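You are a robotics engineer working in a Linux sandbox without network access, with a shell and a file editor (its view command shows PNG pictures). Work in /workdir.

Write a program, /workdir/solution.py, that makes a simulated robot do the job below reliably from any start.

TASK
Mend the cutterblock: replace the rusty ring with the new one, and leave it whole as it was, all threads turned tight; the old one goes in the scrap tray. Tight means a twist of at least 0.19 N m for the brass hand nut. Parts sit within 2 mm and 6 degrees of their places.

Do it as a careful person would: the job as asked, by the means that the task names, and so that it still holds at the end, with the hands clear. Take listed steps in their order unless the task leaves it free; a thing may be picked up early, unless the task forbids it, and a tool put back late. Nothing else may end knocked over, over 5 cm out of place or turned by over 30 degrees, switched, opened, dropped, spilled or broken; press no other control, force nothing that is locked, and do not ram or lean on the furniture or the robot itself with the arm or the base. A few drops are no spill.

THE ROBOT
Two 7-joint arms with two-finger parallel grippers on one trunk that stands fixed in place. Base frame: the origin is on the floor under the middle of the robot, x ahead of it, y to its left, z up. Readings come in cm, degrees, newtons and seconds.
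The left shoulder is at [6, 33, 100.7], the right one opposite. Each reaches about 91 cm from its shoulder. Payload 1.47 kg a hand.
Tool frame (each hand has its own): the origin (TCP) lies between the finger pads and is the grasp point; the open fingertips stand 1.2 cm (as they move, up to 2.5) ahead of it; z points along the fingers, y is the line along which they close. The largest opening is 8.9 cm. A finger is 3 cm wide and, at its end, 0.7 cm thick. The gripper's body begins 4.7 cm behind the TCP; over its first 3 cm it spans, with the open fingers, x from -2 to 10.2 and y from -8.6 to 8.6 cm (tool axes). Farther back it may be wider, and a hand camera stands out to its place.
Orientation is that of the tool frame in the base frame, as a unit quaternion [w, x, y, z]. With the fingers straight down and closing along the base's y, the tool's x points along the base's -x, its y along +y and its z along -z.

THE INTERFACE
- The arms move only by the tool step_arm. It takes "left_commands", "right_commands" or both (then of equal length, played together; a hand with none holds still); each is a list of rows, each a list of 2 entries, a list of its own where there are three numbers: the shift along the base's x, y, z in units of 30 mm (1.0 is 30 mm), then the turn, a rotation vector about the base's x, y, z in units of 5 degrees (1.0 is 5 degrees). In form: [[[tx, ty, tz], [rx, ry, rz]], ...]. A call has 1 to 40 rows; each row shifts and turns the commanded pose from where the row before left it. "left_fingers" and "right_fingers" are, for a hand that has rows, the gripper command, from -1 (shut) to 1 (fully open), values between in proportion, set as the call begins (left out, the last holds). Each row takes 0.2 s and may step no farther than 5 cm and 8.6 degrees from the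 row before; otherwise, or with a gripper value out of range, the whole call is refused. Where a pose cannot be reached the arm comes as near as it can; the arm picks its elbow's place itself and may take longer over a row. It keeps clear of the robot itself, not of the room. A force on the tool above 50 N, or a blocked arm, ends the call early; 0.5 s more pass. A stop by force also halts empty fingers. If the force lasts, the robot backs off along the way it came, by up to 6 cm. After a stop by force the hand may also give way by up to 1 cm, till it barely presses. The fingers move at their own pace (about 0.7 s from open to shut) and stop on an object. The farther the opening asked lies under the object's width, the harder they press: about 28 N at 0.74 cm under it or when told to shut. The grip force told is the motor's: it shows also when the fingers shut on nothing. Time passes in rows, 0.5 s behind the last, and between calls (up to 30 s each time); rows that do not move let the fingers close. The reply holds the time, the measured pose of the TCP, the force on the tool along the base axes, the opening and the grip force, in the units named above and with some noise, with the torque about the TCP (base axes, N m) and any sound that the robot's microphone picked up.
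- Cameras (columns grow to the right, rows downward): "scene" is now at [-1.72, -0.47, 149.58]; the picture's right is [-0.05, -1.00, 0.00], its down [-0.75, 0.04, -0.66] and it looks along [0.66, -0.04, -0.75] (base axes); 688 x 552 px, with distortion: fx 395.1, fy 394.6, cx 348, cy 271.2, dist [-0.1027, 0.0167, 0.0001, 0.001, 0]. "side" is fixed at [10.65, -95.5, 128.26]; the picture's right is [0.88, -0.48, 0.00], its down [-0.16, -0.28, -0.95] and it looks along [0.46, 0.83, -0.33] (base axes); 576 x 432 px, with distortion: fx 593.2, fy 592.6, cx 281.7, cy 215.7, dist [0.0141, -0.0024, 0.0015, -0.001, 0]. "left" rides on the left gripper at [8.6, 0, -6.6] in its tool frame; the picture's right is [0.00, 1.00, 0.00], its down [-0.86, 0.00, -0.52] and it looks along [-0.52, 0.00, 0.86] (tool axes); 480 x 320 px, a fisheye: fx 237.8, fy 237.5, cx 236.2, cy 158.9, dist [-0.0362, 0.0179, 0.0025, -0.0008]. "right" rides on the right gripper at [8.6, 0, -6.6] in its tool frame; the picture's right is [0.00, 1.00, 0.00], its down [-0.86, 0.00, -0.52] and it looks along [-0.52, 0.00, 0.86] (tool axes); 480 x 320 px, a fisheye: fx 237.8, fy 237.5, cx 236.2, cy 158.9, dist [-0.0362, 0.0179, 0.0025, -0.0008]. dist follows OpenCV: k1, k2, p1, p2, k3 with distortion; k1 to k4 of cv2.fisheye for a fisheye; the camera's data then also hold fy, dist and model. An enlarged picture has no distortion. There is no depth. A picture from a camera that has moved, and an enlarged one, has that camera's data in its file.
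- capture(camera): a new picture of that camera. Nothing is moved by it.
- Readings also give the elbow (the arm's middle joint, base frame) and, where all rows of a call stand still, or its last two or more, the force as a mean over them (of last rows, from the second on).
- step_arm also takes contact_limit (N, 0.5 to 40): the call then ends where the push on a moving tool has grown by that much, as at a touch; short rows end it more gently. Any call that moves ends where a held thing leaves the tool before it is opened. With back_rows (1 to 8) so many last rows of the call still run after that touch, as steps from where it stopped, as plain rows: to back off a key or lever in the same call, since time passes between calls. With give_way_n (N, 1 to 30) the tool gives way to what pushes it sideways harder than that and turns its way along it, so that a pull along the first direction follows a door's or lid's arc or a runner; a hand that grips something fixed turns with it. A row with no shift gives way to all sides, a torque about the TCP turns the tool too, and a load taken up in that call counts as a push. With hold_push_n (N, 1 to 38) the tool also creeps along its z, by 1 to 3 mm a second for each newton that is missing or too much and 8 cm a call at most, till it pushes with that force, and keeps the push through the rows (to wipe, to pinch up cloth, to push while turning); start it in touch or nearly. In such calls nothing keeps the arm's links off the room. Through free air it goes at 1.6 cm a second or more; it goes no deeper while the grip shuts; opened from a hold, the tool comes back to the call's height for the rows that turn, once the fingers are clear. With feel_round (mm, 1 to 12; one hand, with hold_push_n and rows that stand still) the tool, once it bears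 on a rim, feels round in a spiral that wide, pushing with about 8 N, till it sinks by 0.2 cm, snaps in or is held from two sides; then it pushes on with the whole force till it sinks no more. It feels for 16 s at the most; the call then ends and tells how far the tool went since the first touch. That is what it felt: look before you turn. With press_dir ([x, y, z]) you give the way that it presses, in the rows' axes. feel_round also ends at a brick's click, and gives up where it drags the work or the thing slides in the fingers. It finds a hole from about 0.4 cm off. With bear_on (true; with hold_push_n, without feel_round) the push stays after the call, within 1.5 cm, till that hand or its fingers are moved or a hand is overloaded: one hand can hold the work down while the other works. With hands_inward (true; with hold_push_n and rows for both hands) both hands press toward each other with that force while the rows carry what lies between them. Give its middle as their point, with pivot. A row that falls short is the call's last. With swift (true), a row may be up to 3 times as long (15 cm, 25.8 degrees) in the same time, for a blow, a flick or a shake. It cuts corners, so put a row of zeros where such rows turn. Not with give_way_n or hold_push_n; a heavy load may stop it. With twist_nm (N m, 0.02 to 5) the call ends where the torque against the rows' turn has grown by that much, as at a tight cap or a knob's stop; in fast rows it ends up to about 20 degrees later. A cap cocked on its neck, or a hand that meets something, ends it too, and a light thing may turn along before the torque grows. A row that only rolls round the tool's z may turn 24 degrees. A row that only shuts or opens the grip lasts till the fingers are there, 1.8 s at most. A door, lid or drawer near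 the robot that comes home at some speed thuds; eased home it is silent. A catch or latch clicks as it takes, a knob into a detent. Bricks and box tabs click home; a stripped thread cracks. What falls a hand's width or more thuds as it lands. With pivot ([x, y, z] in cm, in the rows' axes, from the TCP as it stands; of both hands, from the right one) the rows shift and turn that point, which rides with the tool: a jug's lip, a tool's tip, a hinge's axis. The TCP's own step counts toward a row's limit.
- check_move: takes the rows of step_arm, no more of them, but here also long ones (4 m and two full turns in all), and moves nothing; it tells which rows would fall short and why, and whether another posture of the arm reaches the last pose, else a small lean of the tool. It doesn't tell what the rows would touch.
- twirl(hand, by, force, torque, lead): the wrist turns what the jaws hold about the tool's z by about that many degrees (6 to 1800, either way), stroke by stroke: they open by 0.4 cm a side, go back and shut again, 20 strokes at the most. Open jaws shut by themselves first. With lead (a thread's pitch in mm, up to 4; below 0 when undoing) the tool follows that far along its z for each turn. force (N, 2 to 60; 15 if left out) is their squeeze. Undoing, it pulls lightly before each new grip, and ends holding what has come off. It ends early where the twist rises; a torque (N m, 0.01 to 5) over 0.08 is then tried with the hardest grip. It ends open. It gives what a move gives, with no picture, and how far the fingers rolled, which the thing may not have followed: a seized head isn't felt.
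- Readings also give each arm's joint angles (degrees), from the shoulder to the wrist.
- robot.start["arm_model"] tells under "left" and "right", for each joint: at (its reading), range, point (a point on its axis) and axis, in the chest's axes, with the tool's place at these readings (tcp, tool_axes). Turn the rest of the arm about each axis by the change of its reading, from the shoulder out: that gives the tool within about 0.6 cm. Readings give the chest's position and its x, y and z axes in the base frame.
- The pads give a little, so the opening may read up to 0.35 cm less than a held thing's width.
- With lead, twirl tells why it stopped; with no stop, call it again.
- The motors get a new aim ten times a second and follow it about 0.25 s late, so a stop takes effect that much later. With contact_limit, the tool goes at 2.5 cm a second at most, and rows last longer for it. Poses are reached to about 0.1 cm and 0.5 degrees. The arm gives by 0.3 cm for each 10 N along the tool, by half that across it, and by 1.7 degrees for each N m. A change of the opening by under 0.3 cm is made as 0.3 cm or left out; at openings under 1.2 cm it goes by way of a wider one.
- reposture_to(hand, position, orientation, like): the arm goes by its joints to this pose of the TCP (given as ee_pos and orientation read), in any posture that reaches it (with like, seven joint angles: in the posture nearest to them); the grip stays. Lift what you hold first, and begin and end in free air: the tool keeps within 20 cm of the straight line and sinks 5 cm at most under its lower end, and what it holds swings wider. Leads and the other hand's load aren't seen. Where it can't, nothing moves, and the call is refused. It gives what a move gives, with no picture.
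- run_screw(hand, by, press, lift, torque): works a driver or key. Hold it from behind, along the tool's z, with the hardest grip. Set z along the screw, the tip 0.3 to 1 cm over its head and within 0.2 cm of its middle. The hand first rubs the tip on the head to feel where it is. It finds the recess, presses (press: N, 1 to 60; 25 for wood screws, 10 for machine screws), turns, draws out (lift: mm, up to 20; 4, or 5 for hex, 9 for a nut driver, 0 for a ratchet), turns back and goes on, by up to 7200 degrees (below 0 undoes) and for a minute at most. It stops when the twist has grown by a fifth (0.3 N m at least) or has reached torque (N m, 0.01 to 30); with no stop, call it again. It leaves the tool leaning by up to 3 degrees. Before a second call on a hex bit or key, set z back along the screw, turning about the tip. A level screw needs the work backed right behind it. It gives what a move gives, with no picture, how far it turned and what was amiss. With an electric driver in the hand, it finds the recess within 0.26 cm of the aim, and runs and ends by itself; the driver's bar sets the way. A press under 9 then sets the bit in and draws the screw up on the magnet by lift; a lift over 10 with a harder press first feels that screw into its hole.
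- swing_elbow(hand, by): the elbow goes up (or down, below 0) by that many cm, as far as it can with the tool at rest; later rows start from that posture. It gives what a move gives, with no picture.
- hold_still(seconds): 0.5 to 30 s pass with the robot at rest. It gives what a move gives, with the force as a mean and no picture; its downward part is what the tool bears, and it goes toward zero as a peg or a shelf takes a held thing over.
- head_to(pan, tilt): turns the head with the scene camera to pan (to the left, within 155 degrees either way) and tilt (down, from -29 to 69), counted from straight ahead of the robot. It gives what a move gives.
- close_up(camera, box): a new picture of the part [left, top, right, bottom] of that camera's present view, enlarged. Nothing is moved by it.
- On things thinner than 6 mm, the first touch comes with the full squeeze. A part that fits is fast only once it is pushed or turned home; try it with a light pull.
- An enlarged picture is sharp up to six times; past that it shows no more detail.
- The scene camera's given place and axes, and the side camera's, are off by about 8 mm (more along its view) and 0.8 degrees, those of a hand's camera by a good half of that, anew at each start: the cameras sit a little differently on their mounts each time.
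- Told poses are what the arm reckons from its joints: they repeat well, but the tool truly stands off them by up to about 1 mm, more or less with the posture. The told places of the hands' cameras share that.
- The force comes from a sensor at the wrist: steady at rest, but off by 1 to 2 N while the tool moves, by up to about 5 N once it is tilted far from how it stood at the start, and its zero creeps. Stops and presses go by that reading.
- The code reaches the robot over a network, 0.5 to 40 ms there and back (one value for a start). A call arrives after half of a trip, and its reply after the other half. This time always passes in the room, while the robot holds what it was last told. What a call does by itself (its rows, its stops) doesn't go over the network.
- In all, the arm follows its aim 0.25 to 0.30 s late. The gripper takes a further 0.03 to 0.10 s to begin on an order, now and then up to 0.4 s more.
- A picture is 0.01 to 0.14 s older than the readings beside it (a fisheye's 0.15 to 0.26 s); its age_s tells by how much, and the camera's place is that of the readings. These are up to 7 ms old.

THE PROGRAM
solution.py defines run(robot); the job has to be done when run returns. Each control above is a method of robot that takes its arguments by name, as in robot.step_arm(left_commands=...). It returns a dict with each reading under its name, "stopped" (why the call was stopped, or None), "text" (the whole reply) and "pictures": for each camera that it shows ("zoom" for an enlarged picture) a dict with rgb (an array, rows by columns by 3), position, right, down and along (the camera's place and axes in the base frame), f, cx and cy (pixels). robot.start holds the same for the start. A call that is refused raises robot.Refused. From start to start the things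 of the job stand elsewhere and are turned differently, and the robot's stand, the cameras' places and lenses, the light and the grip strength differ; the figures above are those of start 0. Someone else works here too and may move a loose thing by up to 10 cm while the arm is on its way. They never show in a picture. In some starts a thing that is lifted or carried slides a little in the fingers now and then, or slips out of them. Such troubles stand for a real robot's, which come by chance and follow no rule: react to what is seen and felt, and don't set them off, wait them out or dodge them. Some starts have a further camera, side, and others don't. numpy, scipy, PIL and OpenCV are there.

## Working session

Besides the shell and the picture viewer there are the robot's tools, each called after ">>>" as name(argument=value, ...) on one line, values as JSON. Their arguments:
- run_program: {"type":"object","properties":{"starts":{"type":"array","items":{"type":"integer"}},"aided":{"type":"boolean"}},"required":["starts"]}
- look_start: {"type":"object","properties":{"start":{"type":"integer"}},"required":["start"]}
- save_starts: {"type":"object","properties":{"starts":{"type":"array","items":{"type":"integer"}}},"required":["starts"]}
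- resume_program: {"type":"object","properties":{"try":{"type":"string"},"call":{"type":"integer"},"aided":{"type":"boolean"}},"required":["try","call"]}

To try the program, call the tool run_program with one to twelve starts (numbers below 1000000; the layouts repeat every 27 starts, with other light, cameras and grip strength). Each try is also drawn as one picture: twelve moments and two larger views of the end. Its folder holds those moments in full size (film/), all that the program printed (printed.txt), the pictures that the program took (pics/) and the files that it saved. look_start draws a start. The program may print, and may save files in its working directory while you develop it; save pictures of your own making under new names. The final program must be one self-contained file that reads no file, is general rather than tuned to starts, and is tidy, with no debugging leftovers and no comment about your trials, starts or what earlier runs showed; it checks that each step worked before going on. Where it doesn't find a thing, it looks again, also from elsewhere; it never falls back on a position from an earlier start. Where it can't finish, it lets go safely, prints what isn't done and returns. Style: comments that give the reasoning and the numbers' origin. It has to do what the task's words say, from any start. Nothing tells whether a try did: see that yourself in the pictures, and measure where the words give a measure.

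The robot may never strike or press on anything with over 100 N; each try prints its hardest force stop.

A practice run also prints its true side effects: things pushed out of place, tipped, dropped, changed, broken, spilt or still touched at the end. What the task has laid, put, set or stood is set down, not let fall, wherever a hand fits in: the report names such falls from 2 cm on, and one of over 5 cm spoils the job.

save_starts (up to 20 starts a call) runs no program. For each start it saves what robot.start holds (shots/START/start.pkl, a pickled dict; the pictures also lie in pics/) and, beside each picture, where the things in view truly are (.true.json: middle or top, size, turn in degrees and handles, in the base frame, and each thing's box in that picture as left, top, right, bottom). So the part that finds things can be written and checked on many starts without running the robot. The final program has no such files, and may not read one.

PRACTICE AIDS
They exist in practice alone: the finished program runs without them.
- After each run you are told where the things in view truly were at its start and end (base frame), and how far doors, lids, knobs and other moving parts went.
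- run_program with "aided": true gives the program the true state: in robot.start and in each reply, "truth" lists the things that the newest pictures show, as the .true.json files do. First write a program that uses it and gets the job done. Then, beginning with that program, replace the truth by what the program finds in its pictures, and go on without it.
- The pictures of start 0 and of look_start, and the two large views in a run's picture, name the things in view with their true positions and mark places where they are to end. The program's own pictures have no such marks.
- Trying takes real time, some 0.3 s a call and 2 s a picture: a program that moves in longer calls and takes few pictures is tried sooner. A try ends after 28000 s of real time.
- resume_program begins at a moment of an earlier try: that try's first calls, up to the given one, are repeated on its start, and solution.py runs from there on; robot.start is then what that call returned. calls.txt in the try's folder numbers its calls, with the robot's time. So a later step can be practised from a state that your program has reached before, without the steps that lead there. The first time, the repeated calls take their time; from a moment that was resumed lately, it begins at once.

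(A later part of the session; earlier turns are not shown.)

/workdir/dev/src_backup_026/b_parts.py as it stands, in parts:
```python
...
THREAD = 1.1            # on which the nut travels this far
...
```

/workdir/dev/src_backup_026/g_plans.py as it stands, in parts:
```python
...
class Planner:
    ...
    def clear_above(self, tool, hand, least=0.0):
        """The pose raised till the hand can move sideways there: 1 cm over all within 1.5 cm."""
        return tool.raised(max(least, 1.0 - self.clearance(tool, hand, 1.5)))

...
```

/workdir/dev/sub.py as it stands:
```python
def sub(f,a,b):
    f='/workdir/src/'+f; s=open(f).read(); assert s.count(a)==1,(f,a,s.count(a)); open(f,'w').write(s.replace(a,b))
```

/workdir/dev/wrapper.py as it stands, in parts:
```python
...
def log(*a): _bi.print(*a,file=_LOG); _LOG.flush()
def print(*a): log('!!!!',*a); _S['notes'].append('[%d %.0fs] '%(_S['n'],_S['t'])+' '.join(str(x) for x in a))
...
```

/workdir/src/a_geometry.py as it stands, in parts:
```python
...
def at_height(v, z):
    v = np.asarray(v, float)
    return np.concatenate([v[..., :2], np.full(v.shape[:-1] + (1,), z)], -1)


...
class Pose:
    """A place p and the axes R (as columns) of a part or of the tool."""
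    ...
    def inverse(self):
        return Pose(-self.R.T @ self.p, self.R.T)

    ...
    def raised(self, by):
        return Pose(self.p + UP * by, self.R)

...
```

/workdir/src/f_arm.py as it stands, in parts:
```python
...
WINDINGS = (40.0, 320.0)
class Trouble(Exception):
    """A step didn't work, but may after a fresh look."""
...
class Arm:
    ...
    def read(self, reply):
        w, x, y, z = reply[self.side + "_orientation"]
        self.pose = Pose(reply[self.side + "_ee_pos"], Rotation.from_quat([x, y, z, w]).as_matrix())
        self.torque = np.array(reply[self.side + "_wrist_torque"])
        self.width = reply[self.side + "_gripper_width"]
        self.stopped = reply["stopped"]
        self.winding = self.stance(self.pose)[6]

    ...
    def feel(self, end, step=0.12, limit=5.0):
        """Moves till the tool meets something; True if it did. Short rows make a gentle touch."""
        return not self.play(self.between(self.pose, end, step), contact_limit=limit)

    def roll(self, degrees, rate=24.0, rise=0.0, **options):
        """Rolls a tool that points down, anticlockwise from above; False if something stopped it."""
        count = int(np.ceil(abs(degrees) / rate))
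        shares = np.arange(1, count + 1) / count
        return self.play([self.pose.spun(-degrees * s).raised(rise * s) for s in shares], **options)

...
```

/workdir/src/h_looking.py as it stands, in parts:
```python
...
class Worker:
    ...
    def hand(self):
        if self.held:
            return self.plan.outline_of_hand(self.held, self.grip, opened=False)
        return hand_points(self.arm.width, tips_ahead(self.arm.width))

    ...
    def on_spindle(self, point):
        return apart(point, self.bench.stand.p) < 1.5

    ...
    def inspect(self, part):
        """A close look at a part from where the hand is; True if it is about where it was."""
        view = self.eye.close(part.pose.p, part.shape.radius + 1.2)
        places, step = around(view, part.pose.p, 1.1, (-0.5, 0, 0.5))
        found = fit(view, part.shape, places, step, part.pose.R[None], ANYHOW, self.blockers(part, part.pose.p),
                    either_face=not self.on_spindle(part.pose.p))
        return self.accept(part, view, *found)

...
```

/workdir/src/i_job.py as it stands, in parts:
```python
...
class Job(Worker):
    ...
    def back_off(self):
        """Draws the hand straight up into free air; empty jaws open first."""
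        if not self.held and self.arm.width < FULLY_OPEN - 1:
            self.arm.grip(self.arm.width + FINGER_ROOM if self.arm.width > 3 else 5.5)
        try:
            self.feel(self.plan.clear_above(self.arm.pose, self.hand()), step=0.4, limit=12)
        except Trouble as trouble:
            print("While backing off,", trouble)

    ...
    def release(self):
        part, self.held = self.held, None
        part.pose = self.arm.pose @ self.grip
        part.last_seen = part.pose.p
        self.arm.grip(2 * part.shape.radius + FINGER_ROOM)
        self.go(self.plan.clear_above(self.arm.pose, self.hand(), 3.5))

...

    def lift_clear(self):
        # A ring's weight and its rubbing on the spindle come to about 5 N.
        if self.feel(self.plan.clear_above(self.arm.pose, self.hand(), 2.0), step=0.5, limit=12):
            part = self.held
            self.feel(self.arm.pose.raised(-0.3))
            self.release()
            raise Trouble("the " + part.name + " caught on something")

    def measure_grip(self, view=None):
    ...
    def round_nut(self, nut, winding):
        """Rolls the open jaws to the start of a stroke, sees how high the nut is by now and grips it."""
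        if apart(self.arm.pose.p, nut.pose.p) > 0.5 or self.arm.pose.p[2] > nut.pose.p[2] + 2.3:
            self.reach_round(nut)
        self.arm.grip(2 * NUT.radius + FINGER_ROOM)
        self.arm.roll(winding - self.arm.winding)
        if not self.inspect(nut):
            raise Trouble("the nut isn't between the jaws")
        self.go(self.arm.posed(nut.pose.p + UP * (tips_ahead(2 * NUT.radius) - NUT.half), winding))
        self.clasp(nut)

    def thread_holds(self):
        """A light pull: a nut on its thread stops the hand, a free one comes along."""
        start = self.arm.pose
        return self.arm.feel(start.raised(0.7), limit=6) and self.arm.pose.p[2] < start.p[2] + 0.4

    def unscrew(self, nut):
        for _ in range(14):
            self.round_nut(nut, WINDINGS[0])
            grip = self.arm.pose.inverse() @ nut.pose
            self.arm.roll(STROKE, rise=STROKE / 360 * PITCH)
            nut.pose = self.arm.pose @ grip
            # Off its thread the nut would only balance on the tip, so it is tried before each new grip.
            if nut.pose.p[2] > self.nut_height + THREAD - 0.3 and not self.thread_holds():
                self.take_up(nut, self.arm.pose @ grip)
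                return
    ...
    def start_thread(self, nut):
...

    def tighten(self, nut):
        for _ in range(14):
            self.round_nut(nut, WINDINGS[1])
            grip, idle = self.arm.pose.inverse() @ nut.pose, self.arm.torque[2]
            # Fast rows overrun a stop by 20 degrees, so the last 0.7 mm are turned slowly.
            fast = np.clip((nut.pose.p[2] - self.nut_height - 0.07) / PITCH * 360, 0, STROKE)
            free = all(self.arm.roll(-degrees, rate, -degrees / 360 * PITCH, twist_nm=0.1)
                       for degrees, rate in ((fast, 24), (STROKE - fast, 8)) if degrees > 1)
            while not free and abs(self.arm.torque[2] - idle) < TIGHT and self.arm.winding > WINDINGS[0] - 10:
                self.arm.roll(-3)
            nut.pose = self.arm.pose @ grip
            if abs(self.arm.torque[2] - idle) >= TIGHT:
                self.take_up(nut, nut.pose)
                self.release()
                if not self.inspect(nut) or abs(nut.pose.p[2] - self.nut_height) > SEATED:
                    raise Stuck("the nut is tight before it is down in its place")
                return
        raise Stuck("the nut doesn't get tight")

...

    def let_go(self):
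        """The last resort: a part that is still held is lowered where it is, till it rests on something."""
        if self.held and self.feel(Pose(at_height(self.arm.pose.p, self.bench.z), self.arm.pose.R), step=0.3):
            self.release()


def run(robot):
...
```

```bash
cd /workdir && cat dev/lg.sh; bash dev/lg.sh 028_start47 22 135 | cut -c1-220
```

```text
#!/bin/bash
# lg.sh run from to : compact log between call numbers
python3 - "$@" <<'P'
import sys,re
run=sys.argv[1]; a=int(sys.argv[2]) if len(sys.argv)>2 else 0; b=int(sys.argv[3]) if len(sys.argv)>3 else 10**9; only=sys.argv[4] if len(sys.argv)>4 else None
n=0
for l in open(f'/workdir/runs/{run}/log.txt'):
    m=re.match(r'\s+#(\d+)',l)
    if m: n=int(m.group(1))
    if a<=n<=b and (not only or re.search(only,l)):
        if 'close_up' in l or ' capture ' in l: pic=n; 
        if 'close_up' in l: continue
        l=re.sub(r' J \[[^]]*\]','',l.rstrip()); l=re.sub(r'STOP stopped in (row \d+) \(left hand\): the force on the tool changed.*',r'TOUCH \1',l)
        l=l.replace("'left_fingers'",'f').replace("'contact_limit'",'cl').replace(', ',' ').replace('true tilt','tt').replace('(left hand)','')
        l=re.sub(r' \(\d+\.\ds\)| \(cpu \d+\)','',l); l=re.sub(r' +',' ',l)
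        if l.startswith(' fit'): l=' @%d'%n+l[4:]
        print(l[:210])
P
 #22 38s 2 [69.48 16.94 93.37] F [-0.1 0.0 -0.1] T [0.02 -0.03 0.0] w 0.0
 @22_box q 0.67 [69.53 16.84 73.99] yaw -0 plate
FIND_TRAY
 #23 42s 14 {f: 1.0} [55.73 -7.33 101.02] F [0.2 0.1 -0.2] T [-0.02 0.03 -0.02] w 8.88
 #25 capture left []
 @25_box q 1.00 [ 59.64 -10.41 73.99] yaw 103 [([59.6 -10.6 74.4] -77.0)]
FIND new ring
 #26 47s 10 {f: 1.0} [64.02 5.93 100.9] F [0.0 -0.2 -0.2] T [0.03 -0.01 0.0] w 8.88
 #28 capture left []
 @30 examine ring q 0.84 [75.91 0.2 74.75] yaw 96.7 tilt 0.2 | err [ 0.01 -0.1 0.05] yaw -0.3 tt 0 ring
== state 30
PARK nut
PICK nut
UNSCREW nut
 #32 53s 10 {f: 0.24} [69.56 16.9 93.77] F [0.1 -0.1 0.0] T [0.03 0.0 -0.02] w 5.47
 @34 inspect nut q 0.96 [69.55 16.93 88.4 ] yaw 0.1 tilt 0.1 | err [ 0.05 -0.07 0.05] yaw 0.1 tt 0 brass hand nut
 #36 56s 2 [69.57 16.88 93.56] F [0.0 0.1 -0.1] T [-0.01 0.01 -0.01] w 5.47
 #37 58s 9 {cl: 6} [69.54 16.83 90.02] F [0.1 -0.1 0.0] T [0.02 0.01 0.0] w 5.47
 #38 59s 1 {f: 0.24} [69.55 16.85 90.06] F [-0.1 0.1 -0.2] T [-0.02 -0.02 0.0] w 5.47
 #39 62s 10 [69.58 16.95 90.09] F [-0.5 -0.1 -0.3] T [0.02 -0.07 -0.01] w 5.47
 @41 inspect nut q 0.91 [69.59 16.96 88.39] yaw 0.1 tilt 0.3 | err [ 0.09 -0.04 0.04] yaw 0.1 tt 0 brass hand nut
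 #42 64s 2 [69.67 16.91 90.08] F [-0.3 0.1 -0.3] T [-0.02 -0.05 -0.02] w 5.47
 #43 65s 1 {f: -1.0} [69.65 17.06 90.09] F [-0.9 2.1 0.2] T [0.04 -0.01 -0.03] w 4.15
 #44 68s 12 [69.59 16.91 90.23] F [-3.8 1.8 0.4] T [0.04 -0.06 -0.04] w 4.15
 #45 70s 1 {f: 0.24} [69.59 16.9 90.23] F [0.0 -0.1 -0.1] T [0.02 0.0 -0.01] w 5.47
 #46 73s 12 [69.7 16.93 90.27] F [0.1 0.1 0.2] T [0.01 0.01 0.0] w 5.47
 @48 inspect nut q 0.89 [69.59 16.96 88.53] yaw -79.6 tilt 0.2 | err [ 0.09 -0.04 -0.02] yaw 0.4 tt 0 brass hand nut
 #49 75s 2 [69.62 16.99 90.32] F [0.0 -0.1 -0.2] T [0.03 0.0 0.0] w 5.47
 #50 77s 1 {f: -1.0} [69.49 16.99 90.32] F [-4.4 2.0 0.9] T [-0.04 -0.01 -0.04] w 4.2
 #51 80s 12 [69.49 17.02 90.48] F [-0.9 1.9 0.2] T [0.02 0.04 -0.04] w 4.15
 #52 81s 1 {f: 0.24} [69.53 16.93 90.45] F [-0.1 -0.2 -0.2] T [0.03 -0.01 0.0] w 5.52
 #53 84s 12 [69.54 16.99 90.44] F [-0.1 -0.1 -0.1] T [0.01 -0.01 -0.02] w 5.52
 @55 inspect nut q 0.88 [69.59 16.96 88.7 ] yaw -159.6 tilt 0.2 | err [ 0.09 -0.04 -0.05] yaw 0.4 tt 0 brass hand nut
 #56 86s 2 [69.55 16.94 90.43] F [-0.1 -0.1 -0.3] T [0.02 -0.01 0.0] w 5.52
 #57 88s 1 {f: -1.0} [69.54 17.0 90.43] F [-1.3 2.3 0.0] T [-0.02 0.01 -0.03] w 4.15
 #58 91s 12 [69.53 17.01 90.56] F [-1.2 2.2 0.1] T [0.03 -0.01 0.02] w 4.15
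 #59 92s 1 {f: 0.24} [69.57 16.96 90.6] F [0.1 -0.1 -0.2] T [0.02 0.01 -0.01] w 5.47
 #60 95s 12 [69.58 16.91 90.64] F [-0.2 0.4 0.3] T [-0.04 -0.05 0.0] w 5.47
 @62 inspect nut q 0.91 [69.62 16.97 88.84] yaw 120.5 tilt 0.2 | err [ 0.12 -0.03 -0.01] yaw 0.5 tt 0 brass hand nut
 #63 97s 2 [69.6 17.01 90.69] F [-0.1 -0.1 -0.3] T [0.03 -0.02 -0.01] w 5.47
 #64 99s 1 {f: -1.0} [69.58 17.04 90.7] F [-0.2 0.0 -0.4] T [0.0 -0.04 -0.01] w 4.15
 #65 102s 12 [69.54 17.0 90.84] F [-3.8 0.5 0.9] T [0.06 -0.02 -0.03] w 4.15
 #66 103s 1 {f: 0.24} [69.54 17.0 90.84] F [0.1 -0.2 -0.1] T [0.03 0.0 -0.01] w 5.52
 #67 106s 12 [69.61 17.03 90.85] F [-0.5 -0.4 -0.1] T [0.06 -0.07 0.01] w 5.52
 @69 inspect nut q 0.94 [69.61 16.95 89. ] yaw 68.6 tilt 0.2 | err [ 0.11 -0.05 -0.05] yaw -0.4 tt 0 brass hand nut
 #70 109s 2 [69.61 16.93 90.8] F [-0.3 -0.1 -0.1] T [0.02 -0.06 0.01] w 5.52
 #71 110s 1 {f: -1.0} [69.59 17.03 90.82] F [-2.0 2.4 2.0] T [-0.03 0.02 -0.03] w 4.2
 #72 114s 12 [69.56 16.95 90.96] F [-4.4 1.8 2.2] T [0.06 -0.03 -0.04] w 4.2
 #73 115s 1 {f: 0.24} [69.56 16.95 90.95] F [-0.1 0.1 -0.1] T [0.02 -0.03 0.0] w 5.52
 #74 118s 12 [69.66 16.99 90.89] F [-0.4 0.0 -0.1] T [0.03 -0.06 0.0] w 5.52
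 @76 inspect nut q 0.95 [69.59 16.96 89.14] yaw -11.6 tilt 0.2 | err [ 0.09 -0.04 -0.01] yaw 0.4 tt 0 brass hand nut
 #77 120s 2 [69.54 16.93 91.01] F [-0.2 0.2 -0.2] T [-0.03 -0.04 0.0] w 5.52
 #78 122s 1 {f: -1.0} [69.5 16.98 90.98] F [-3.2 1.8 0.9] T [-0.03 0.13 -0.01] w 4.13
 #79 125s 12 [69.51 17.02 91.15] F [-4.1 2.3 2.2] T [0.05 0.0 -0.02] w 4.13
 #80 127s 6 {cl: 6} [69.52 17.01 91.15] F [-1.0 0.9 -1.4] T [0.03 -0.02 0.01] w 4.13 TOUCH row 6
 #81 128s 1 {f: 0.24} [69.56 16.91 91.17] F [0.0 -0.1 -0.1] T [0.01 -0.01 0.01] w 5.47
 #82 131s 12 [69.59 16.86 91.24] F [0.2 -0.4 -0.2] T [0.05 0.04 0.0] w 5.47
 @84 inspect nut q 0.94 [69.58 16.93 89.31] yaw -91.2 tilt 0.2 | err [ 0.08 -0.07 -0.04] yaw -0.2 tt 0 brass hand nut
 #85 133s 2 [69.59 16.92 91.13] F [-0.1 -0.1 -0.1] T [0.02 -0.01 -0.01] w 5.47
 #86 135s 1 {f: -1.0} [69.57 17.03 91.14] F [-1.3 1.9 0.2] T [0.03 0.01 -0.02] w 4.2
 #87 138s 12 [69.54 16.95 91.29] F [-0.3 0.7 0.1] T [0.08 -0.05 0.01] w 4.2
 #88 140s 6 {cl: 6} [69.62 16.9 91.95] F [-0.5 -0.2 -0.5] T [0.02 -0.06 0.01] w 4.25
 #89 141s 4 {cl: 12} [69.61 16.92 91.87] F [0.3 -0.3 -2.3] T [0.0 0.08 -0.02] w 4.2 TOUCH row 3
 #90 142s 3 {cl: 5.0} [69.6 16.92 91.87] F [-0.5 0.0 1.7] T [-0.02 0.06 -0.01] w 4.2
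 #91 143s 1 {f: 0.24} [69.55 16.95 91.69] F [-0.2 -0.1 -0.2] T [0.03 -0.03 0.01] w 5.47
 #92 144s 2 [69.58 17.0 95.28] F [-0.2 -0.1 -0.1] T [0.03 -0.02 -0.01] w 5.47
!!!! Trying again: the nut caught on something
BACK_OFF
 #93 145s 1 {f: 0.52} [69.58 17.0 95.18] F [-0.1 -0.4 0.0] T [0.07 -0.01 -0.01] w 6.79
 #94 146s 1 {cl: 12} [69.58 17.0 95.18] F [0.2 -0.4 0.0] T [0.08 0.03 -0.01] w 6.79
PARK nut
PICK nut
UNSCREW nut
 #96 148s 6 {f: 0.24} [69.58 16.92 95.36] F [-0.1 -0.2 0.1] T [0.04 -0.01 -0.01] w 5.47
 @98 inspect nut q 0.95 [69.58 16.92 89.44] yaw -170.4 tilt 0.3 | err [ 0.08 -0.08 -0.01] yaw -0.4 tt 0 brass hand nut
 #100 151s 2 [69.53 16.91 94.77] F [-0.1 -0.2 -0.1] T [0.04 -0.01 0.0] w 5.47
 #101 153s 9 {cl: 6} [69.66 16.9 91.2] F [0.0 0.0 0.0] T [0.0 0.01 -0.01] w 5.47
 #102 154s 1 {f: 0.24} [69.67 16.92 91.24] F [-0.4 -0.1 -0.1] T [0.02 -0.04 0.0] w 5.47
 #103 157s 12 [69.67 16.92 91.27] F [0.0 -0.1 0.5] T [0.01 -0.01 -0.01] w 5.47
 @105 inspect nut q 0.91 [69.6 16.97 89.45] yaw -170.2 tilt 0.3 | err [ 0.1 -0.03 -0. ] yaw -0.2 tt 0 brass hand nut
 #106 160s 2 [69.57 16.99 91.23] F [0.0 0.0 -0.2] T [0.0 0.0 -0.01] w 5.47
 #107 161s 1 {f: -1.0} [69.61 17.04 91.24] F [-1.4 1.9 0.2] T [0.03 -0.03 -0.03] w 4.13
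 #108 164s 12 [69.53 16.87 91.3] F [-2.5 -0.6 -0.4] T [-0.03 0.03 -0.43] w 4.15
 #109 166s 6 {cl: 6} [69.53 16.87 91.25] F [-1.6 -1.2 0.0] T [0.06 0.04 0.0] w 4.15 TOUCH row 5
 #110 167s 1 {f: 0.24} [69.61 17.0 91.37] F [-0.2 -0.3 -0.3] T [0.05 -0.04 -0.01] w 5.47
 #111 170s 12 [69.62 17.0 91.32] F [-0.2 0.1 -0.2] T [-0.02 -0.03 -0.01] w 5.47
 @113 inspect nut q 0.92 [69.56 16.92 89.43] yaw 133.9 tilt 0.2 | err [ 0.16 0.02 -0.02] yaw -0.1 tt 0 brass hand nut
 #114 172s 2 [69.57 16.98 91.2] F [0.1 -0.5 -0.2] T [0.06 0.02 0.01] w 5.47
 #115 174s 1 {f: -1.0} [69.56 17.01 91.21] F [-1.3 1.9 0.3] T [0.01 0.01 0.0] w 4.15
 #116 177s 12 [69.52 16.7 91.34] F [-2.1 -1.0 -0.3] T [-0.02 0.03 -0.6] w 4.15
 #117 179s 6 {cl: 6} [69.6 16.93 92.11] F [-0.2 -0.3 -1.8] T [0.04 -0.04 -0.01] w 4.15
 #118 181s 4 {cl: 12} [69.64 16.89 94.03] F [-0.2 -0.2 -1.7] T [0.03 -0.03 -0.01] w 4.15
SET_DOWN
 #120 185s 13 [67.0 35.01 82.94] F [-0.1 -0.5 -1.5] T [0.06 -0.01 0.01] w 4.15
 #122 capture left []
 @124 measure_grip nut q 0.92 [66.9 35.1 81.03] yaw 89.0 tilt 1.1 | err [ 0.1 -0.09 -0.02] yaw 0.0 tt 1 brass hand nut
 #125 191s 14 {cl: 5} [66.94 34.95 77.62] F [0.1 -0.5 -1.5] T [0.08 0.01 0.0] w 4.15
 #126 193s 17 {cl: 5} [67.1 34.97 76.99] F [0.2 -0.3 -0.4] T [0.03 -0.04 0.0] w 4.15 TOUCH row 10
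 #127 194s 1 {f: 0.24} [67.03 34.91 77.0] F [-0.3 -1.1 -0.1] T [0.14 -0.02 0.02] w 5.47
 #128 195s 2 [67.06 34.99 80.47] F [-0.2 -0.1 -0.4] T [0.02 -0.03 -0.01] w 5.47
== state 128
PARK bearing
PICK bearing
 #130 199s 14 {f: 0.34} [69.55 16.94 91.88] F [-0.1 -0.2 -0.1] T [0.02 0.0 0.0] w 5.95
 @132 inspect bearing q 0.95 [69.45 16.8 86.48] yaw -0.0 tilt 0.1 | err [ 0.05 -0.1 -0.02] yaw -0.0 tt 0 guide bearing
 #134 202s 2 [69.46 16.75 91.93] F [-0.3 -0.4 -0.1] T [0.05 -0.05 0.0] w 5.95
 #135 204s 9 {cl: 6} [69.45 16.82 88.43] F [-0.2 -0.3 0.0] T [0.04 -0.02 0.01] w 5.95
```

```bash
cd /workdir && bash dev/lg.sh 028_start41 278 300 | cut -c1-220; echo; bash dev/lg.sh 028_start71 282 300 | cut -c1-220; grep -h "6 {'contact_limit': 6}" runs/028*/log.txt | cut -c1-200 | head -50
```

```text
 #278 424s 4 {cl: 12} [66.12 37.86 78.88] F [-0.1 0.3 -1.1] T [-0.05 -0.01 -0.01] w 4.19
LINE_UP nut
 #279 429s 19 [74.47 21.93 92.41] F [-0.1 0.3 -1.2] T [-0.06 -0.01 -0.01] w 4.19
 @281 measure_grip nut q 0.92 [74.41 21.87 90.61] yaw -109.6 tilt 0.5 | err [ 0.01 -0.13 -0.04] yaw 0.4 tt 1 brass hand nut
 @281 measure_base bearing q 0.97 [74.53 21.85 86.51] yaw -3.7 tilt 0.0 | err [ 0.03 -0.15 0.01] yaw -0.0 tt 0 guide bearing
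 #282 432s 2 [74.6 21.83 92.44] F [0.0 0.1 -1.2] T [-0.04 0.01 -0.01] w 4.19
 #283 435s 17 {cl: 5} [74.56 21.92 91.29] F [0.2 0.2 0.3] T [-0.04 -0.01 0.0] w 4.19 TOUCH row 14
 #284 438s 12 {'hold_push_n': 4} [74.59 22.02 91.12] F [-1.2 3.5 1.4] T [0.12 0.02 0.02] w 4.19
 #285 440s 6 {cl: 6} [74.6 22.02 91.13] F [0.1 3.7 -5.8] T [-0.12 -0.15 -0.03] w 4.19
!!!! Trying again: the nut didn't take the thread
BACK_OFF
 #286 442s 3 {cl: 12} [74.57 22.0 91.24] F [-1.0 2.7 0.8] T [0.17 0.01 0.03] w 4.16 TOUCH row 3
START_THREAD nut
LINE_UP nut
 #287 450s 40 [74.55 21.94 91.65] F [0.0 3.0 -13.8] T [0.02 0.01 -0.03] w 4.16
 #288 451s 1 [74.55 21.94 91.65] F [0.3 3.0 -13.6] T [0.02 0.04 -0.01] w 4.16
 @290 measure_grip nut q 0.95 [74.49 21.86 89.45] yaw -83.3 tilt 0.1 | err [-0.01 -0.14 -0. ] yaw -0.3 tt 0 brass hand nut
 @290 measure_base bearing q 0.78 [74.51 21.86 86.51] yaw -3.7 tilt 0.0 | err [ 0.01 -0.14 0.01] yaw -0.0 tt 0 guide bearing
 #291 454s 2 [74.6 21.95 91.75] F [2.4 2.7 -19.3] T [0.02 -0.13 0.03] w 4.13
!!!! Trying again: the arm fell short
BACK_OFF
 #292 455s 3 {cl: 12} [74.62 21.94 91.82] F [3.9 1.9 -19.0] T [0.03 -0.15 0.03] w 4.13
START_THREAD nut
LINE_UP nut
!!!! Trying again: there is no clear way for the hand
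BACK_OFF
 #293 456s 3 {cl: 12} [75.0 21.23 97.4] F [0.3 0.1 0.9] T [-0.03 0.08 0.02] w 0.0 STOP stopped in row 3 : the held thing left the tool; the commanded pose is now the measured one
!!!! While backing off the nut slipped out of the fingers
START_THREAD nut
PICK nut 0 False
FIND nut
 #294 459s 7 {f: 1.0} [74.41 22.1 92.17] F [-0.2 0.3 0.0] T [-0.07 -0.04 -0.02] w 8.9
!!!! Trying again: the arm fell short
BACK_OFF
 #295 460s 1 {cl: 12} [74.41 22.1 92.18] F [-0.1 0.4 -0.2] T [-0.08 -0.03 -0.02] w 8.9
START_THREAD nut
PICK nut 0 False
FIND nut
 #296 461s 6 {f: 1.0} [74.57 21.87 93.04] F [-0.2 0.5 0.1] T [-0.09 -0.03 0.0] w 8.9
 @298 find_on_spindle nut q 0.97 [74.5 21.86 89.45] yaw 3.3 tilt 0.1 | err [ 0. -0.14 -0. ] yaw 0.3 tt 0 brass hand nut
UNSCREW nut
 #300 466s 13 {f: 0.24} [74.45 21.74 94.76] F [-0.2 0.2 -0.1] T [-0.04 -0.02 -0.02] w 5.47

 #282 437s 20 [74.57 22.11 92.48] F [-0.1 -0.2 -1.6] T [0.03 -0.02 0.02] w 4.18
 @284 measure_grip nut q 0.93 [74.64 22.15 90.69] yaw -69.0 tilt 0.1 | err [0.04 0.15 0.04] yaw -0.0 tt 0 brass hand nut
 @284 measure_base bearing q 0.98 [74.51 22.15 86.51] yaw -3.8 tilt 0.0 | err [0.01 0.15 0.01] yaw -0.0 tt 0 guide bearing
 #285 440s 2 [74.43 22.12 92.38] F [0.1 -0.2 -1.5] T [0.04 0.02 0.01] w 4.18
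 #286 443s 17 {cl: 5} [74.48 22.14 91.33] F [0.0 0.0 -0.3] T [0.05 0.03 0.03] w 4.18 TOUCH row 12
 #287 446s 12 {'hold_push_n': 4} [74.46 22.02 91.14] F [-1.0 -0.8 2.6] T [0.0 -0.01 0.01] w 4.1
 #288 448s 6 {cl: 6} [74.46 22.02 91.14] F [2.2 -2.4 -4.6] T [-0.02 -0.12 0.0] w 4.1
!!!! Trying again: the nut didn't take the thread
BACK_OFF
 #289 450s 4 {cl: 12} [74.46 22.01 91.17] F [2.9 -2.0 -0.7] T [0.18 0.11 0.05] w 4.1 TOUCH row 4
START_THREAD nut
LINE_UP nut
 #290 458s 40 [74.37 22.1 92.39] F [0.1 -0.1 -1.3] T [0.02 0.01 0.02] w 4.1
 #291 459s 1 [74.37 22.1 92.36] F [0.1 -0.3 -1.3] T [0.04 0.01 0.02] w 4.1
 @293 measure_grip nut q 0.91 [74.47 22.12 90.41] yaw -65.1 tilt 0.6 | err [ 0.07 0.12 -0.04] yaw -0.1 tt 1 brass hand nut
 @293 measure_base bearing q 0.98 [74.52 22.14 86.51] yaw -3.4 tilt 0.0 | err [0.02 0.14 0.01] yaw 0.0 tt 0 guide bearing
 #294 462s 2 [74.47 22.13 92.6] F [0.2 -0.2 -1.6] T [0.03 0.02 0.01] w 4.1
 #295 465s 17 {cl: 5} [74.48 22.11 91.42] F [-0.6 -0.7 -1.9] T [0.0 0.02 0.01] w 4.1 TOUCH row 11
 #296 468s 12 {'hold_push_n': 4} [74.49 22.03 91.24] F [0.6 -2.1 3.4] T [0.06 0.16 0.05] w 4.1
 #297 470s 6 {cl: 6} [74.5 22.03 91.24] F [-0.1 -1.0 -2.2] T [0.0 0.01 0.02] w 4.1 TOUCH row 6
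== state 297
TIGHTEN nut
 #298 471s 1 {f: 0.24} [74.48 22.13 91.29] F [0.1 -0.3 -0.2] T [0.04 0.0 0.02] w 5.44
 #299 475s 12 [74.5 22.14 91.37] F [0.4 -0.1 0.4] T [0.02 0.06 0.02] w 5.44
   #80 124s 6 {'contact_limit': 6} [74.51, 21.83, 91.14] F [-0.1, -1.1, -0.5] T [-0.01, 0.0, -0.02] w 4.17 J [18, 55, -21, 45, 17, 81, 133] STOP stopped in row 6 (left hand): the force on the tool cha
   #88 136s 6 {'contact_limit': 6} [74.54, 21.94, 92.01] F [-0.1, 0.1, -1.5] T [-0.02, -0.02, 0.01] w 4.17 J [16, 57, -19, 39, 16, 85, 134] 
   #287 440s 6 {'contact_limit': 6} [74.46, 21.84, 91.12] F [0.4, -0.6, -2.9] T [-0.08, -0.01, -0.03] w 4.12 J [1, 57, 21, 41, -17, 84, -134] STOP stopped in row 6 (left hand): the force on the tool c
   #80 124s 6 {'contact_limit': 6} [74.48, 27.06, 91.1] F [0.5, 2.5, -0.6] T [0.08, 0.05, 0.04] w 4.15 J [17, 54, -28, 48, 23, 82, 131] STOP stopped in row 6 (left hand): the force on the tool changed
   #88 137s 6 {'contact_limit': 6} [74.59, 27.09, 91.89] F [-0.2, -0.2, -1.2] T [0.02, -0.03, 0.01] w 4.19 J [17, 54, -28, 47, 23, 82, 131] 
   #285 447s 6 {'contact_limit': 6} [74.4, 27.04, 91.08] F [0.7, -0.8, -1.5] T [-0.06, -0.03, -0.05] w 4.19 J [-5, 53, 22, 49, -17, 80, -133] STOP stopped in row 6 (left hand): the force on the tool c
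   #80 122s 6 {'contact_limit': 6} [69.48, 6.93, 91.07] F [-0.6, 1.6, -1.4] T [0.06, 0.01, 0.0] w 4.15 J [31, 52, -19, 50, 15, 79, 134] STOP stopped in row 5 (left hand): the force on the tool changed
   #88 135s 6 {'contact_limit': 6} [69.44, 6.87, 91.89] F [0.1, -0.2, -1.4] T [0.03, 0.04, -0.01] w 4.15 J [31, 51, -18, 50, 14, 79, 134] 
   #287 442s 6 {'contact_limit': 6} [69.59, 7.03, 91.08] F [0.2, 1.3, -2.9] T [0.02, -0.08, 0.0] w 4.12 J [6, 54, 35, 50, -28, 81, -129] STOP stopped in row 6 (left hand): the force on the tool change
   #80 124s 6 {'contact_limit': 6} [74.44, 22.06, 91.13] F [-0.6, 2.6, -0.2] T [-0.03, 0.06, 0.0] w 4.16 J [17, 55, -20, 43, 16, 82, 134] STOP stopped in row 6 (left hand): the force on the tool chang
   #88 138s 6 {'contact_limit': 6} [74.51, 21.89, 92.05] F [0.0, 0.1, -1.4] T [-0.03, -0.01, -0.01] w 4.19 J [17, 55, -19, 42, 16, 83, 134] 
   #285 440s 6 {'contact_limit': 6} [74.6, 22.02, 91.13] F [0.1, 3.7, -5.8] T [-0.12, -0.15, -0.03] w 4.19 J [0, 55, 23, 44, -18, 82, -133] 
   #313 483s 6 {'contact_limit': 6} [74.55, 21.81, 92.04] F [0.0, 0.4, -1.4] T [-0.06, 0.0, 0.0] w 4.19 J [15, 55, -17, 41, 14, 84, 135] 
   #321 498s 6 {'contact_limit': 6} [74.47, 21.99, 91.09] F [1.0, -0.3, -1.6] T [-0.12, 0.0, -0.05] w 4.19 J [-1, 55, 25, 46, -20, 81, -132] STOP stopped in row 6 (left hand): the force on the tool ch
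   #80 124s 6 {'contact_limit': 6} [69.48, 7.09, 91.2] F [0.8, 0.0, 0.3] T [0.03, -0.02, 0.05] w 4.18 J [33, 52, -22, 50, 17, 79, 133] STOP stopped in row 6 (left hand): the force on the tool changed 
   #88 136s 6 {'contact_limit': 6} [69.34, 7.02, 91.94] F [0.1, -0.2, -1.5] T [0.01, 0.02, 0.01] w 4.18 J [32, 51, -20, 49, 15, 80, 133] 
   #309 478s 6 {'contact_limit': 6} [69.49, 7.02, 91.04] F [0.6, -1.1, -0.9] T [0.06, -0.12, 0.0] w 4.1 J [8, 52, 28, 52, -22, 78, -131] STOP stopped in row 5 (left hand): the force on the tool change
   #80 127s 6 {'contact_limit': 6} [69.52, 17.01, 91.15] F [-1.0, 0.9, -1.4] T [0.03, -0.02, 0.01] w 4.13 J [30, 43, -26, 67, 18, 73, 131] STOP stopped in row 6 (left hand): the force on the tool chan
   #88 140s 6 {'contact_limit': 6} [69.62, 16.9, 91.95] F [-0.5, -0.2, -0.5] T [0.02, -0.06, 0.01] w 4.25 J [30, 43, -26, 65, 18, 75, 130] 
   #109 166s 6 {'contact_limit': 6} [69.53, 16.87, 91.25] F [-1.6, -1.2, 0.0] T [0.06, 0.04, 0.0] w 4.15 J [29, 43, -25, 67, 18, 73, 130] STOP stopped in row 5 (left hand): the force on the tool chang
   #117 179s 6 {'contact_limit': 6} [69.6, 16.93, 92.11] F [-0.2, -0.3, -1.8] T [0.04, -0.04, -0.01] w 4.15 J [29, 43, -25, 66, 18, 74, 131] 
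   #338 522s 6 {'contact_limit': 6} [69.24, 16.89, 91.03] F [1.3, -2.7, -2.0] T [-0.23, -0.1, -0.05] w 4.13 J [-4, 42, 28, 70, -20, 71, -130] STOP stopped in row 6 (left hand): the force on the tool c
   #73 112s 6 {'contact_limit': 6} [74.57, 21.96, 90.98] F [-0.8, -1.2, -1.3] T [0.05, 0.01, 0.04] w 4.2 J [18, 54, -21, 46, 17, 80, 133] STOP stopped in row 5 (left hand): the force on the tool chang
   #81 125s 6 {'contact_limit': 6} [74.52, 21.96, 91.16] F [0.6, -1.1, 0.8] T [-0.01, -0.01, 0.03] w 4.16 J [17, 54, -20, 46, 17, 81, 133] STOP stopped in row 6 (left hand): the force on the tool chan
   #89 138s 6 {'contact_limit': 6} [74.56, 22.03, 91.91] F [-0.3, -0.1, -1.0] T [0.01, -0.06, 0.0] w 4.16 J [16, 55, -19, 42, 16, 83, 134] 
   #304 471s 6 {'contact_limit': 6} [74.53, 22.03, 91.03] F [-1.2, 0.3, -3.4] T [0.01, -0.06, -0.01] w 4.12 J [-2, 57, 30, 43, -25, 84, -131] STOP stopped in row 6 (left hand): the force on the tool c
   #80 126s 6 {'contact_limit': 6} [69.54, 16.98, 91.15] F [-1.4, 2.4, -2.2] T [0.07, 0.07, -0.02] w 4.12 J [30, 43, -26, 67, 18, 73, 130] STOP stopped in row 6 (left hand): the force on the tool chan
   #88 139s 6 {'contact_limit': 6} [69.63, 16.87, 91.9] F [-0.3, -0.3, -1.1] T [0.05, -0.05, 0.0] w 4.19 J [28, 43, -24, 66, 16, 74, 131] 
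   #342 534s 6 {'contact_limit': 6} [69.46, 17.0, 90.97] F [1.3, -3.6, 0.7] T [0.1, 0.04, 0.0] w 4.12 J [-19, 58, 65, 65, -50, 84, -118] STOP stopped in row 6 (left hand): the force on the tool change
   #73 110s 6 {'contact_limit': 6} [69.45, 17.03, 91.02] F [-0.4, -0.9, -0.2] T [-0.06, -0.03, -0.02] w 4.2 J [34, 44, -32, 68, 22, 73, 128] STOP stopped in row 6 (left hand): the force on the tool ch
   #81 123s 6 {'contact_limit': 6} [69.47, 16.98, 91.14] F [-0.5, -2.0, -0.7] T [-0.01, 0.0, 0.04] w 4.13 J [33, 44, -31, 68, 22, 73, 129] STOP stopped in row 6 (left hand): the force on the tool chan
   #89 136s 6 {'contact_limit': 6} [69.39, 17.03, 91.86] F [0.0, 0.3, -1.1] T [-0.05, 0.0, 0.0] w 4.2 J [34, 43, -32, 68, 22, 73, 129] 
   #289 457s 6 {'contact_limit': 6} [69.39, 16.93, 91.47] F [2.1, -2.2, 0.5] T [-0.06, 0.06, -0.01] w 4.13 J [-2, 42, 26, 69, -18, 72, -130] STOP stopped in row 6 (left hand): the force on the tool ch
   #73 111s 6 {'contact_limit': 6} [69.51, 7.12, 90.96] F [0.3, 1.0, -0.9] T [0.06, 0.0, 0.0] w 4.17 J [30, 52, -18, 50, 14, 79, 134] STOP stopped in row 6 (left hand): the force on the tool changed b
   #81 124s 6 {'contact_limit': 6} [69.47, 7.15, 91.14] F [-0.7, 2.0, 0.3] T [0.04, -0.03, 0.05] w 4.17 J [31, 50, -18, 53, 14, 77, 134] STOP stopped in row 6 (left hand): the force on the tool change
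   #89 136s 6 {'contact_limit': 6} [69.48, 7.03, 91.9] F [-0.3, -0.1, -1.7] T [0.01, -0.05, 0.0] w 4.17 J [30, 51, -18, 50, 14, 79, 134] 
   #295 453s 6 {'contact_limit': 6} [69.56, 7.05, 91.09] F [-0.9, 0.3, -4.4] T [0.0, -0.03, -0.04] w 4.11 J [7, 54, 32, 50, -25, 80, -130] STOP stopped in row 6 (left hand): the force on the tool chan
   #80 125s 6 {'contact_limit': 6} [74.56, 22.0, 91.2] F [0.1, -2.4, -0.6] T [-0.09, 0.02, -0.01] w 4.18 J [19, 55, -23, 45, 19, 81, 133] STOP stopped in row 5 (left hand): the force on the tool chang
   #88 138s 6 {'contact_limit': 6} [74.59, 22.15, 91.94] F [0.0, 0.3, -1.3] T [-0.05, 0.0, 0.01] w 4.18 J [17, 55, -20, 44, 17, 82, 134] 
   #288 448s 6 {'contact_limit': 6} [74.46, 22.02, 91.14] F [2.2, -2.4, -4.6] T [-0.02, -0.12, 0.0] w 4.1 J [0, 55, 23, 45, -18, 81, -133] 
   #297 470s 6 {'contact_limit': 6} [74.5, 22.03, 91.24] F [-0.1, -1.0, -2.2] T [0.0, 0.01, 0.02] w 4.1 J [0, 56, 23, 43, -19, 83, -133] STOP stopped in row 6 (left hand): the force on the tool change
   #80 124s 6 {'contact_limit': 6} [69.5, 7.01, 91.08] F [-0.2, -1.1, -0.1] T [0.0, -0.05, 0.05] w 4.18 J [33, 51, -23, 52, 18, 78, 132] STOP stopped in row 6 (left hand): the force on the tool change
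   #88 136s 6 {'contact_limit': 6} [69.46, 7.13, 91.9] F [0.1, -0.3, -1.0] T [0.04, 0.01, 0.0] w 4.21 J [31, 51, -20, 50, 16, 80, 133] 
   #288 442s 6 {'contact_limit': 6} [69.51, 7.01, 91.1] F [-1.4, 1.8, -1.4] T [-0.07, -0.08, -0.03] w 4.1 J [7, 53, 31, 50, -25, 80, -130] STOP stopped in row 6 (left hand): the force on the tool chan
```

```bash
cd /workdir && cp -r src dev/src_backup_028 && cat > /tmp/ed.py <<'E'
exec(open('/workdir/dev/sub.py').read())
sub('i_job.py','''            self.feel(self.plan.clear_above(self.arm.pose, self.hand()), step=0.4, limit=12)
        except''','''            self.lift_clear(0)
        except''')
sub('i_job.py','''    def lift_clear(self):
        # A ring's weight and its rubbing on the spindle come to about 5 N.
        if self.feel(self.plan.clear_above(self.arm.pose, self.hand(), 2.0), step=0.5, limit=12):
            part = self.held
            self.feel(self.arm.pose.raised(-0.3))
            self.release()
            raise Trouble("the " + part.name + " caught on something")
''','''    def lift_clear(self, least=1.5):
        """Draws the hand straight up, clear of all things. A part that catches is put back, not torn free."""
        part = self.held
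        # A ring's weight and its rubbing on the spindle come to about 5 N.
        if self.feel(self.plan.clear_above(self.arm.pose, self.hand(), least), step=0.5, limit=12) and part:
            self.let_go()
            raise Trouble("the " + part.name + " caught on something")

    def let_go(self):
        """Lowers a held part where it is, till it rests on something, and releases it."""
        if self.held and self.feel(Pose(at_height(self.arm.pose.p, self.bench.z), self.arm.pose.R), step=0.3):
            self.release()
''')
sub('i_job.py','''
    def let_go(self):
        """The last resort: a part that is still held is lowered where it is, till it rests on something."""
        if self.held and self.feel(Pose(at_height(self.arm.pose.p, self.bench.z), self.arm.pose.R), step=0.3):
            self.release()
''','')
sub('i_job.py','''        if not self.inspect(nut):
            raise Trouble("the nut isn't between the jaws")
''','''        if not self.inspect(nut) or not self.on_spindle(nut.pose.p):
            raise Trouble("the nut isn't where it should be on the spindle")
''')
sub('i_job.py','''        start = self.arm.pose
        return self.arm.feel(start.raised(0.7), limit=6) and self.arm.pose.p[2] < start.p[2] + 0.4

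    def unscrew(self, nut):
        for _ in range(14):
            self.round_nut(nut, WINDINGS[0])
            grip = self.arm.pose.inverse() @ nut.pose
''','''        start = self.arm.pose
        return self.arm.feel(start.raised(1.0), limit=6) or self.arm.pose.p[2] < start.p[2] + 0.5

    def unscrew(self, nut):
        for stroke in range(14):
            # A nut that has dropped back onto the thread's end binds there till it is turned in a little.
            dropped = stroke == 0 and nut.pose.p[2] > self.nut_height + THREAD - 0.2
            self.round_nut(nut, WINDINGS[0] + 90 * dropped)
            grip = self.arm.pose.inverse() @ nut.pose
            if dropped:
                self.arm.roll(-90)
''')
sub('i_job.py','''    def tighten(self, nut):
        for _ in range(14):
''','''    def tighten(self, nut):
        if self.held or nut.pose is None or not self.on_spindle(nut.pose.p):
            self.start_thread(nut)
        for _ in range(14):
''')
E
python3 /tmp/ed.py && python3 dev/stats.py 027 028 | tail -40
python3 - <<'E'
import re,glob
# gap at the end of slide_down: last feel with limit 7 against the following inspect's height
import numpy as np
G=[]
for f in sorted(glob.glob('/workdir/runs/02[78]*/log.txt')):
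    L=open(f).read().split('\n')
    for i,l in enumerate(L):
        if "'contact_limit': 7" in l:
            m=re.search(r'\} \[([^\]]+)\] F \[([^\]]+)\]',l)
            nxt=L[i+1]
            m2=re.search(r'\} \[([^\]]+)\]',nxt)
            G.append((f.split('/')[-2],float(m[1].split(',')[2]),float(m[2].split(',')[2]),'STOP' in l, nxt[:60]))
for g in G[:40]: print(g)
E
```

```text
WRONG 027_start17 30 examine ring q 0.50 [ 22.94 -13.83  -4.87] tilt 49/0 dy -73.0
LOW 027_start19 229 inspect ring q 0.68
LOW 027_start19 241 measure_base ring q 0.68
LOW 027_start19 244 measure_base ring q 0.68
WRONG 027_start24 169 inspect ring q 0.58 [-0.04 -0.12  0.03] tilt 9/0 dy 0.5
LOW 028_start26 263 measure_base collar q 0.66
LOW 028_start47 248 measure_base ring q 0.67
LOW 028_start47 251 measure_grip ring q 0.67
LOW 028_start47 259 inspect ring q 0.68
LOW 028_start47 294 measure_base ring q 0.68
WRONG 028_start54 96 find_on_spindle nut q 0.50 [ -4.75 -12.48  12.41] tilt 166/180 dy 0.0
LOW 028_start54 266 measure_base collar q 0.62
WRONG 028_start63 170 inspect ring q 0.81 [-0.02  0.03 -0.05] tilt 4/0 dy 0.2
examine          nut      n=  4 q min 0.78 med 0.98 max err [0.16 0.13 0.19 0.51 0.3 ]
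examine          ring     n= 51 q min 0.84 med 0.87 max err [0.21 0.19 0.22 1.67 0.93]
find_on_spindle  nut      n=  1 q min 0.97 med 0.97 max err [0.   0.14 0.   0.09 0.25]
inspect          bearing  n= 69 q min 0.94 med 0.96 max err [0.18 0.18 0.14 0.61 0.  ]
inspect          collar   n= 69 q min 0.74 med 0.88 max err [ 0.18  0.19  0.14  0.56 54.  ]
inspect          nut      n=384 q min 0.87 med 0.95 max err [0.16 0.19 0.19 0.48 0.99]
inspect          ring     n=162 q min 0.68 med 0.84 max err [0.16 0.17 0.16 1.62 1.08]
measure_base     bearing  n= 28 q min 0.78 med 0.97 max err [0.14 0.15 0.12 0.   0.  ]
measure_base     collar   n= 23 q min 0.62 med 0.78 max err [0.15 0.19 0.12 0.   5.14]
measure_base     ring     n=140 q min 0.67 med 0.81 max err [0.16 0.19 0.12 0.   1.08]
measure_grip     bearing  n= 46 q min 0.92 med 0.95 max err [0.14 0.18 0.15 0.77 0.  ]
measure_grip     collar   n= 47 q min 0.75 med 0.91 max err [ 0.16  0.18  0.13  0.76 52.84]
measure_grip     nut      n= 54 q min 0.86 med 0.94 max err [0.14 0.19 0.14 0.74 0.7 ]
measure_grip     ring     n=123 q min 0.67 med 0.85 max err [0.18 0.16 0.18 0.99 0.99]
measure_stand    nut      n= 96 q min 0.90 med 0.95 max err [0.98 0.86 0.71 0.   0.69]
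('027_start13', 84.21, 1.2, False, "   #208 319s 1 {'left_fingers': 0.6} [69.64, 17.03, 84.01] F")
('027_start13', 87.09, 3.3, False, "   #248 400s 1 {'left_fingers': 0.42} [69.44, 16.92, 87.08] ")
('027_start13', 88.42, 4.2, False, "   #268 429s 1 {'left_fingers': 0.34} [69.57, 17.04, 88.43] ")
('027_start15', 84.32, 2.7, False, "   #206 314s 1 {'left_fingers': 0.6} [69.56, 16.85, 84.34] F")
('027_start15', 85.84, 1.2, False, "   #226 347s 1 {'left_fingers': 0.6} [69.57, 16.85, 85.87] F")
('027_start15', 88.52, 2.2, False, "   #266 416s 1 {'left_fingers': 0.34} [69.54, 16.84, 88.53] ")
('027_start17', 84.23, 3.7, False, "   #208 315s 1 {'left_fingers': 0.6} [74.51, 22.02, 84.24] F")
('027_start17', 85.57, 3.3, False, "   #228 349s 1 {'left_fingers': 0.6} [74.5, 21.95, 85.61] F ")
('027_start17', 87.25, 3.3, False, "   #248 379s 1 {'left_fingers': 0.42} [74.45, 21.9, 87.24] F")
('027_start17', 88.44, 3.6, False, "   #268 407s 1 {'left_fingers': 0.34} [74.48, 21.94, 88.45] ")
('027_start18', 84.29, 0.3, False, "   #206 314s 1 {'left_fingers': 0.6} [69.41, 26.98, 84.16] F")
('027_start18', 85.56, 1.7, False, "   #226 348s 1 {'left_fingers': 0.6} [69.5, 27.05, 85.58] F ")
('027_start18', 87.19, 1.3, False, "   #246 377s 1 {'left_fingers': 0.42} [69.39, 26.88, 87.04] ")
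('027_start19', 84.28, -1.9, True, "   #206 319s 1 {'left_fingers': 0.6} [69.56, 6.88, 84.3] F [")
('027_start19', 87.52, -1.4, True, "   #249 387s 5 {'hold_push_n': 5, 'twist_nm': 0.15} [69.43, ")
('027_start19', 88.47, -0.2, True, "   #272 420s 1 {'left_fingers': 0.34} [69.51, 6.79, 88.46] F")
('027_start2', 84.31, 1.2, False, "   #215 329s 1 {'left_fingers': 0.6} [69.55, 12.03, 84.12] F")
('027_start2', 87.07, 0.6, True, "   #255 410s 1 {'left_fingers': 0.42} [69.55, 12.01, 87.06] ")
('027_start2', 88.31, 4.4, False, "   #275 438s 1 {'left_fingers': 0.34} [69.58, 12.08, 88.31] ")
('027_start21', 84.28, 4.1, False, "   #210 323s 1 {'left_fingers': 0.6} [69.48, 21.9, 84.29] F ")
('027_start21', 85.6, 3.6, False, "   #230 356s 1 {'left_fingers': 0.6} [69.54, 21.92, 85.61] F")
('027_start21', 87.13, 4.1, False, "   #250 388s 1 {'left_fingers': 0.42} [69.48, 21.95, 87.13] ")
('027_start21', 88.44, 4.0, False, "   #270 416s 1 {'left_fingers': 0.34} [69.52, 21.92, 88.44] ")
('027_start22', 84.72, -1.5, True, "   #206 314s 5 {'hold_push_n': 5, 'twist_nm': 0.15} [69.65, ")
('027_start22', 85.52, 3.7, False, "   #229 351s 1 {'left_fingers': 0.6} [69.52, 21.9, 85.54] F ")
('027_start22', 87.39, 0.1, True, "   #249 381s 5 {'hold_push_n': 5, 'twist_nm': 0.15} [69.49, ")
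('027_start22', 88.32, 4.6, False, "   #272 414s 1 {'left_fingers': 0.34} [69.48, 21.87, 88.32] ")
('027_start23', 84.28, 0.7, False, "   #210 317s 1 {'left_fingers': 0.6} [69.53, 22.02, 84.28] F")
('027_start23', 85.73, 2.0, False, "   #230 349s 1 {'left_fingers': 0.6} [69.69, 22.05, 85.73] F")
('027_start23', 89.04, -2.0, True, "   #250 382s 2 {'hold_push_n': 3, 'feel_round': 3} [69.58, 2")
('027_start24', 84.29, -2.0, True, "   #234 358s 1 {'left_fingers': 0.6} [69.55, 11.88, 84.31] F")
('027_start24', 85.61, 2.8, False, "   #254 390s 1 {'left_fingers': 0.6} [69.59, 11.85, 85.62] F")
('027_start24', 87.28, 4.2, False, "   #274 420s 1 {'left_fingers': 0.42} [69.49, 11.92, 87.27] ")
('027_start24', 88.44, 3.2, False, "   #294 449s 1 {'left_fingers': 0.34} [69.46, 11.95, 88.44] ")
('027_start25', 84.29, 2.2, False, "   #207 310s 1 {'left_fingers': 0.6} [74.51, 21.99, 84.31] F")
('027_start25', 85.65, 1.5, False, "   #227 343s 1 {'left_fingers': 0.6} [74.43, 21.99, 85.65] F")
('027_start25', 87.26, 2.8, False, "   #247 374s 1 {'left_fingers': 0.42} [74.45, 21.98, 87.26] ")
('027_start25', 88.37, 2.0, False, "   #267 401s 1 {'left_fingers': 0.34} [74.48, 21.98, 88.08] ")
('028_start26', 84.3, 3.2, False, "   #206 312s 1 {'left_fingers': 0.6} [74.57, 21.87, 84.32] F")
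('028_start26', 85.65, 2.1, False, "   #226 345s 1 {'left_fingers': 0.6} [74.58, 21.87, 85.67] F")
```

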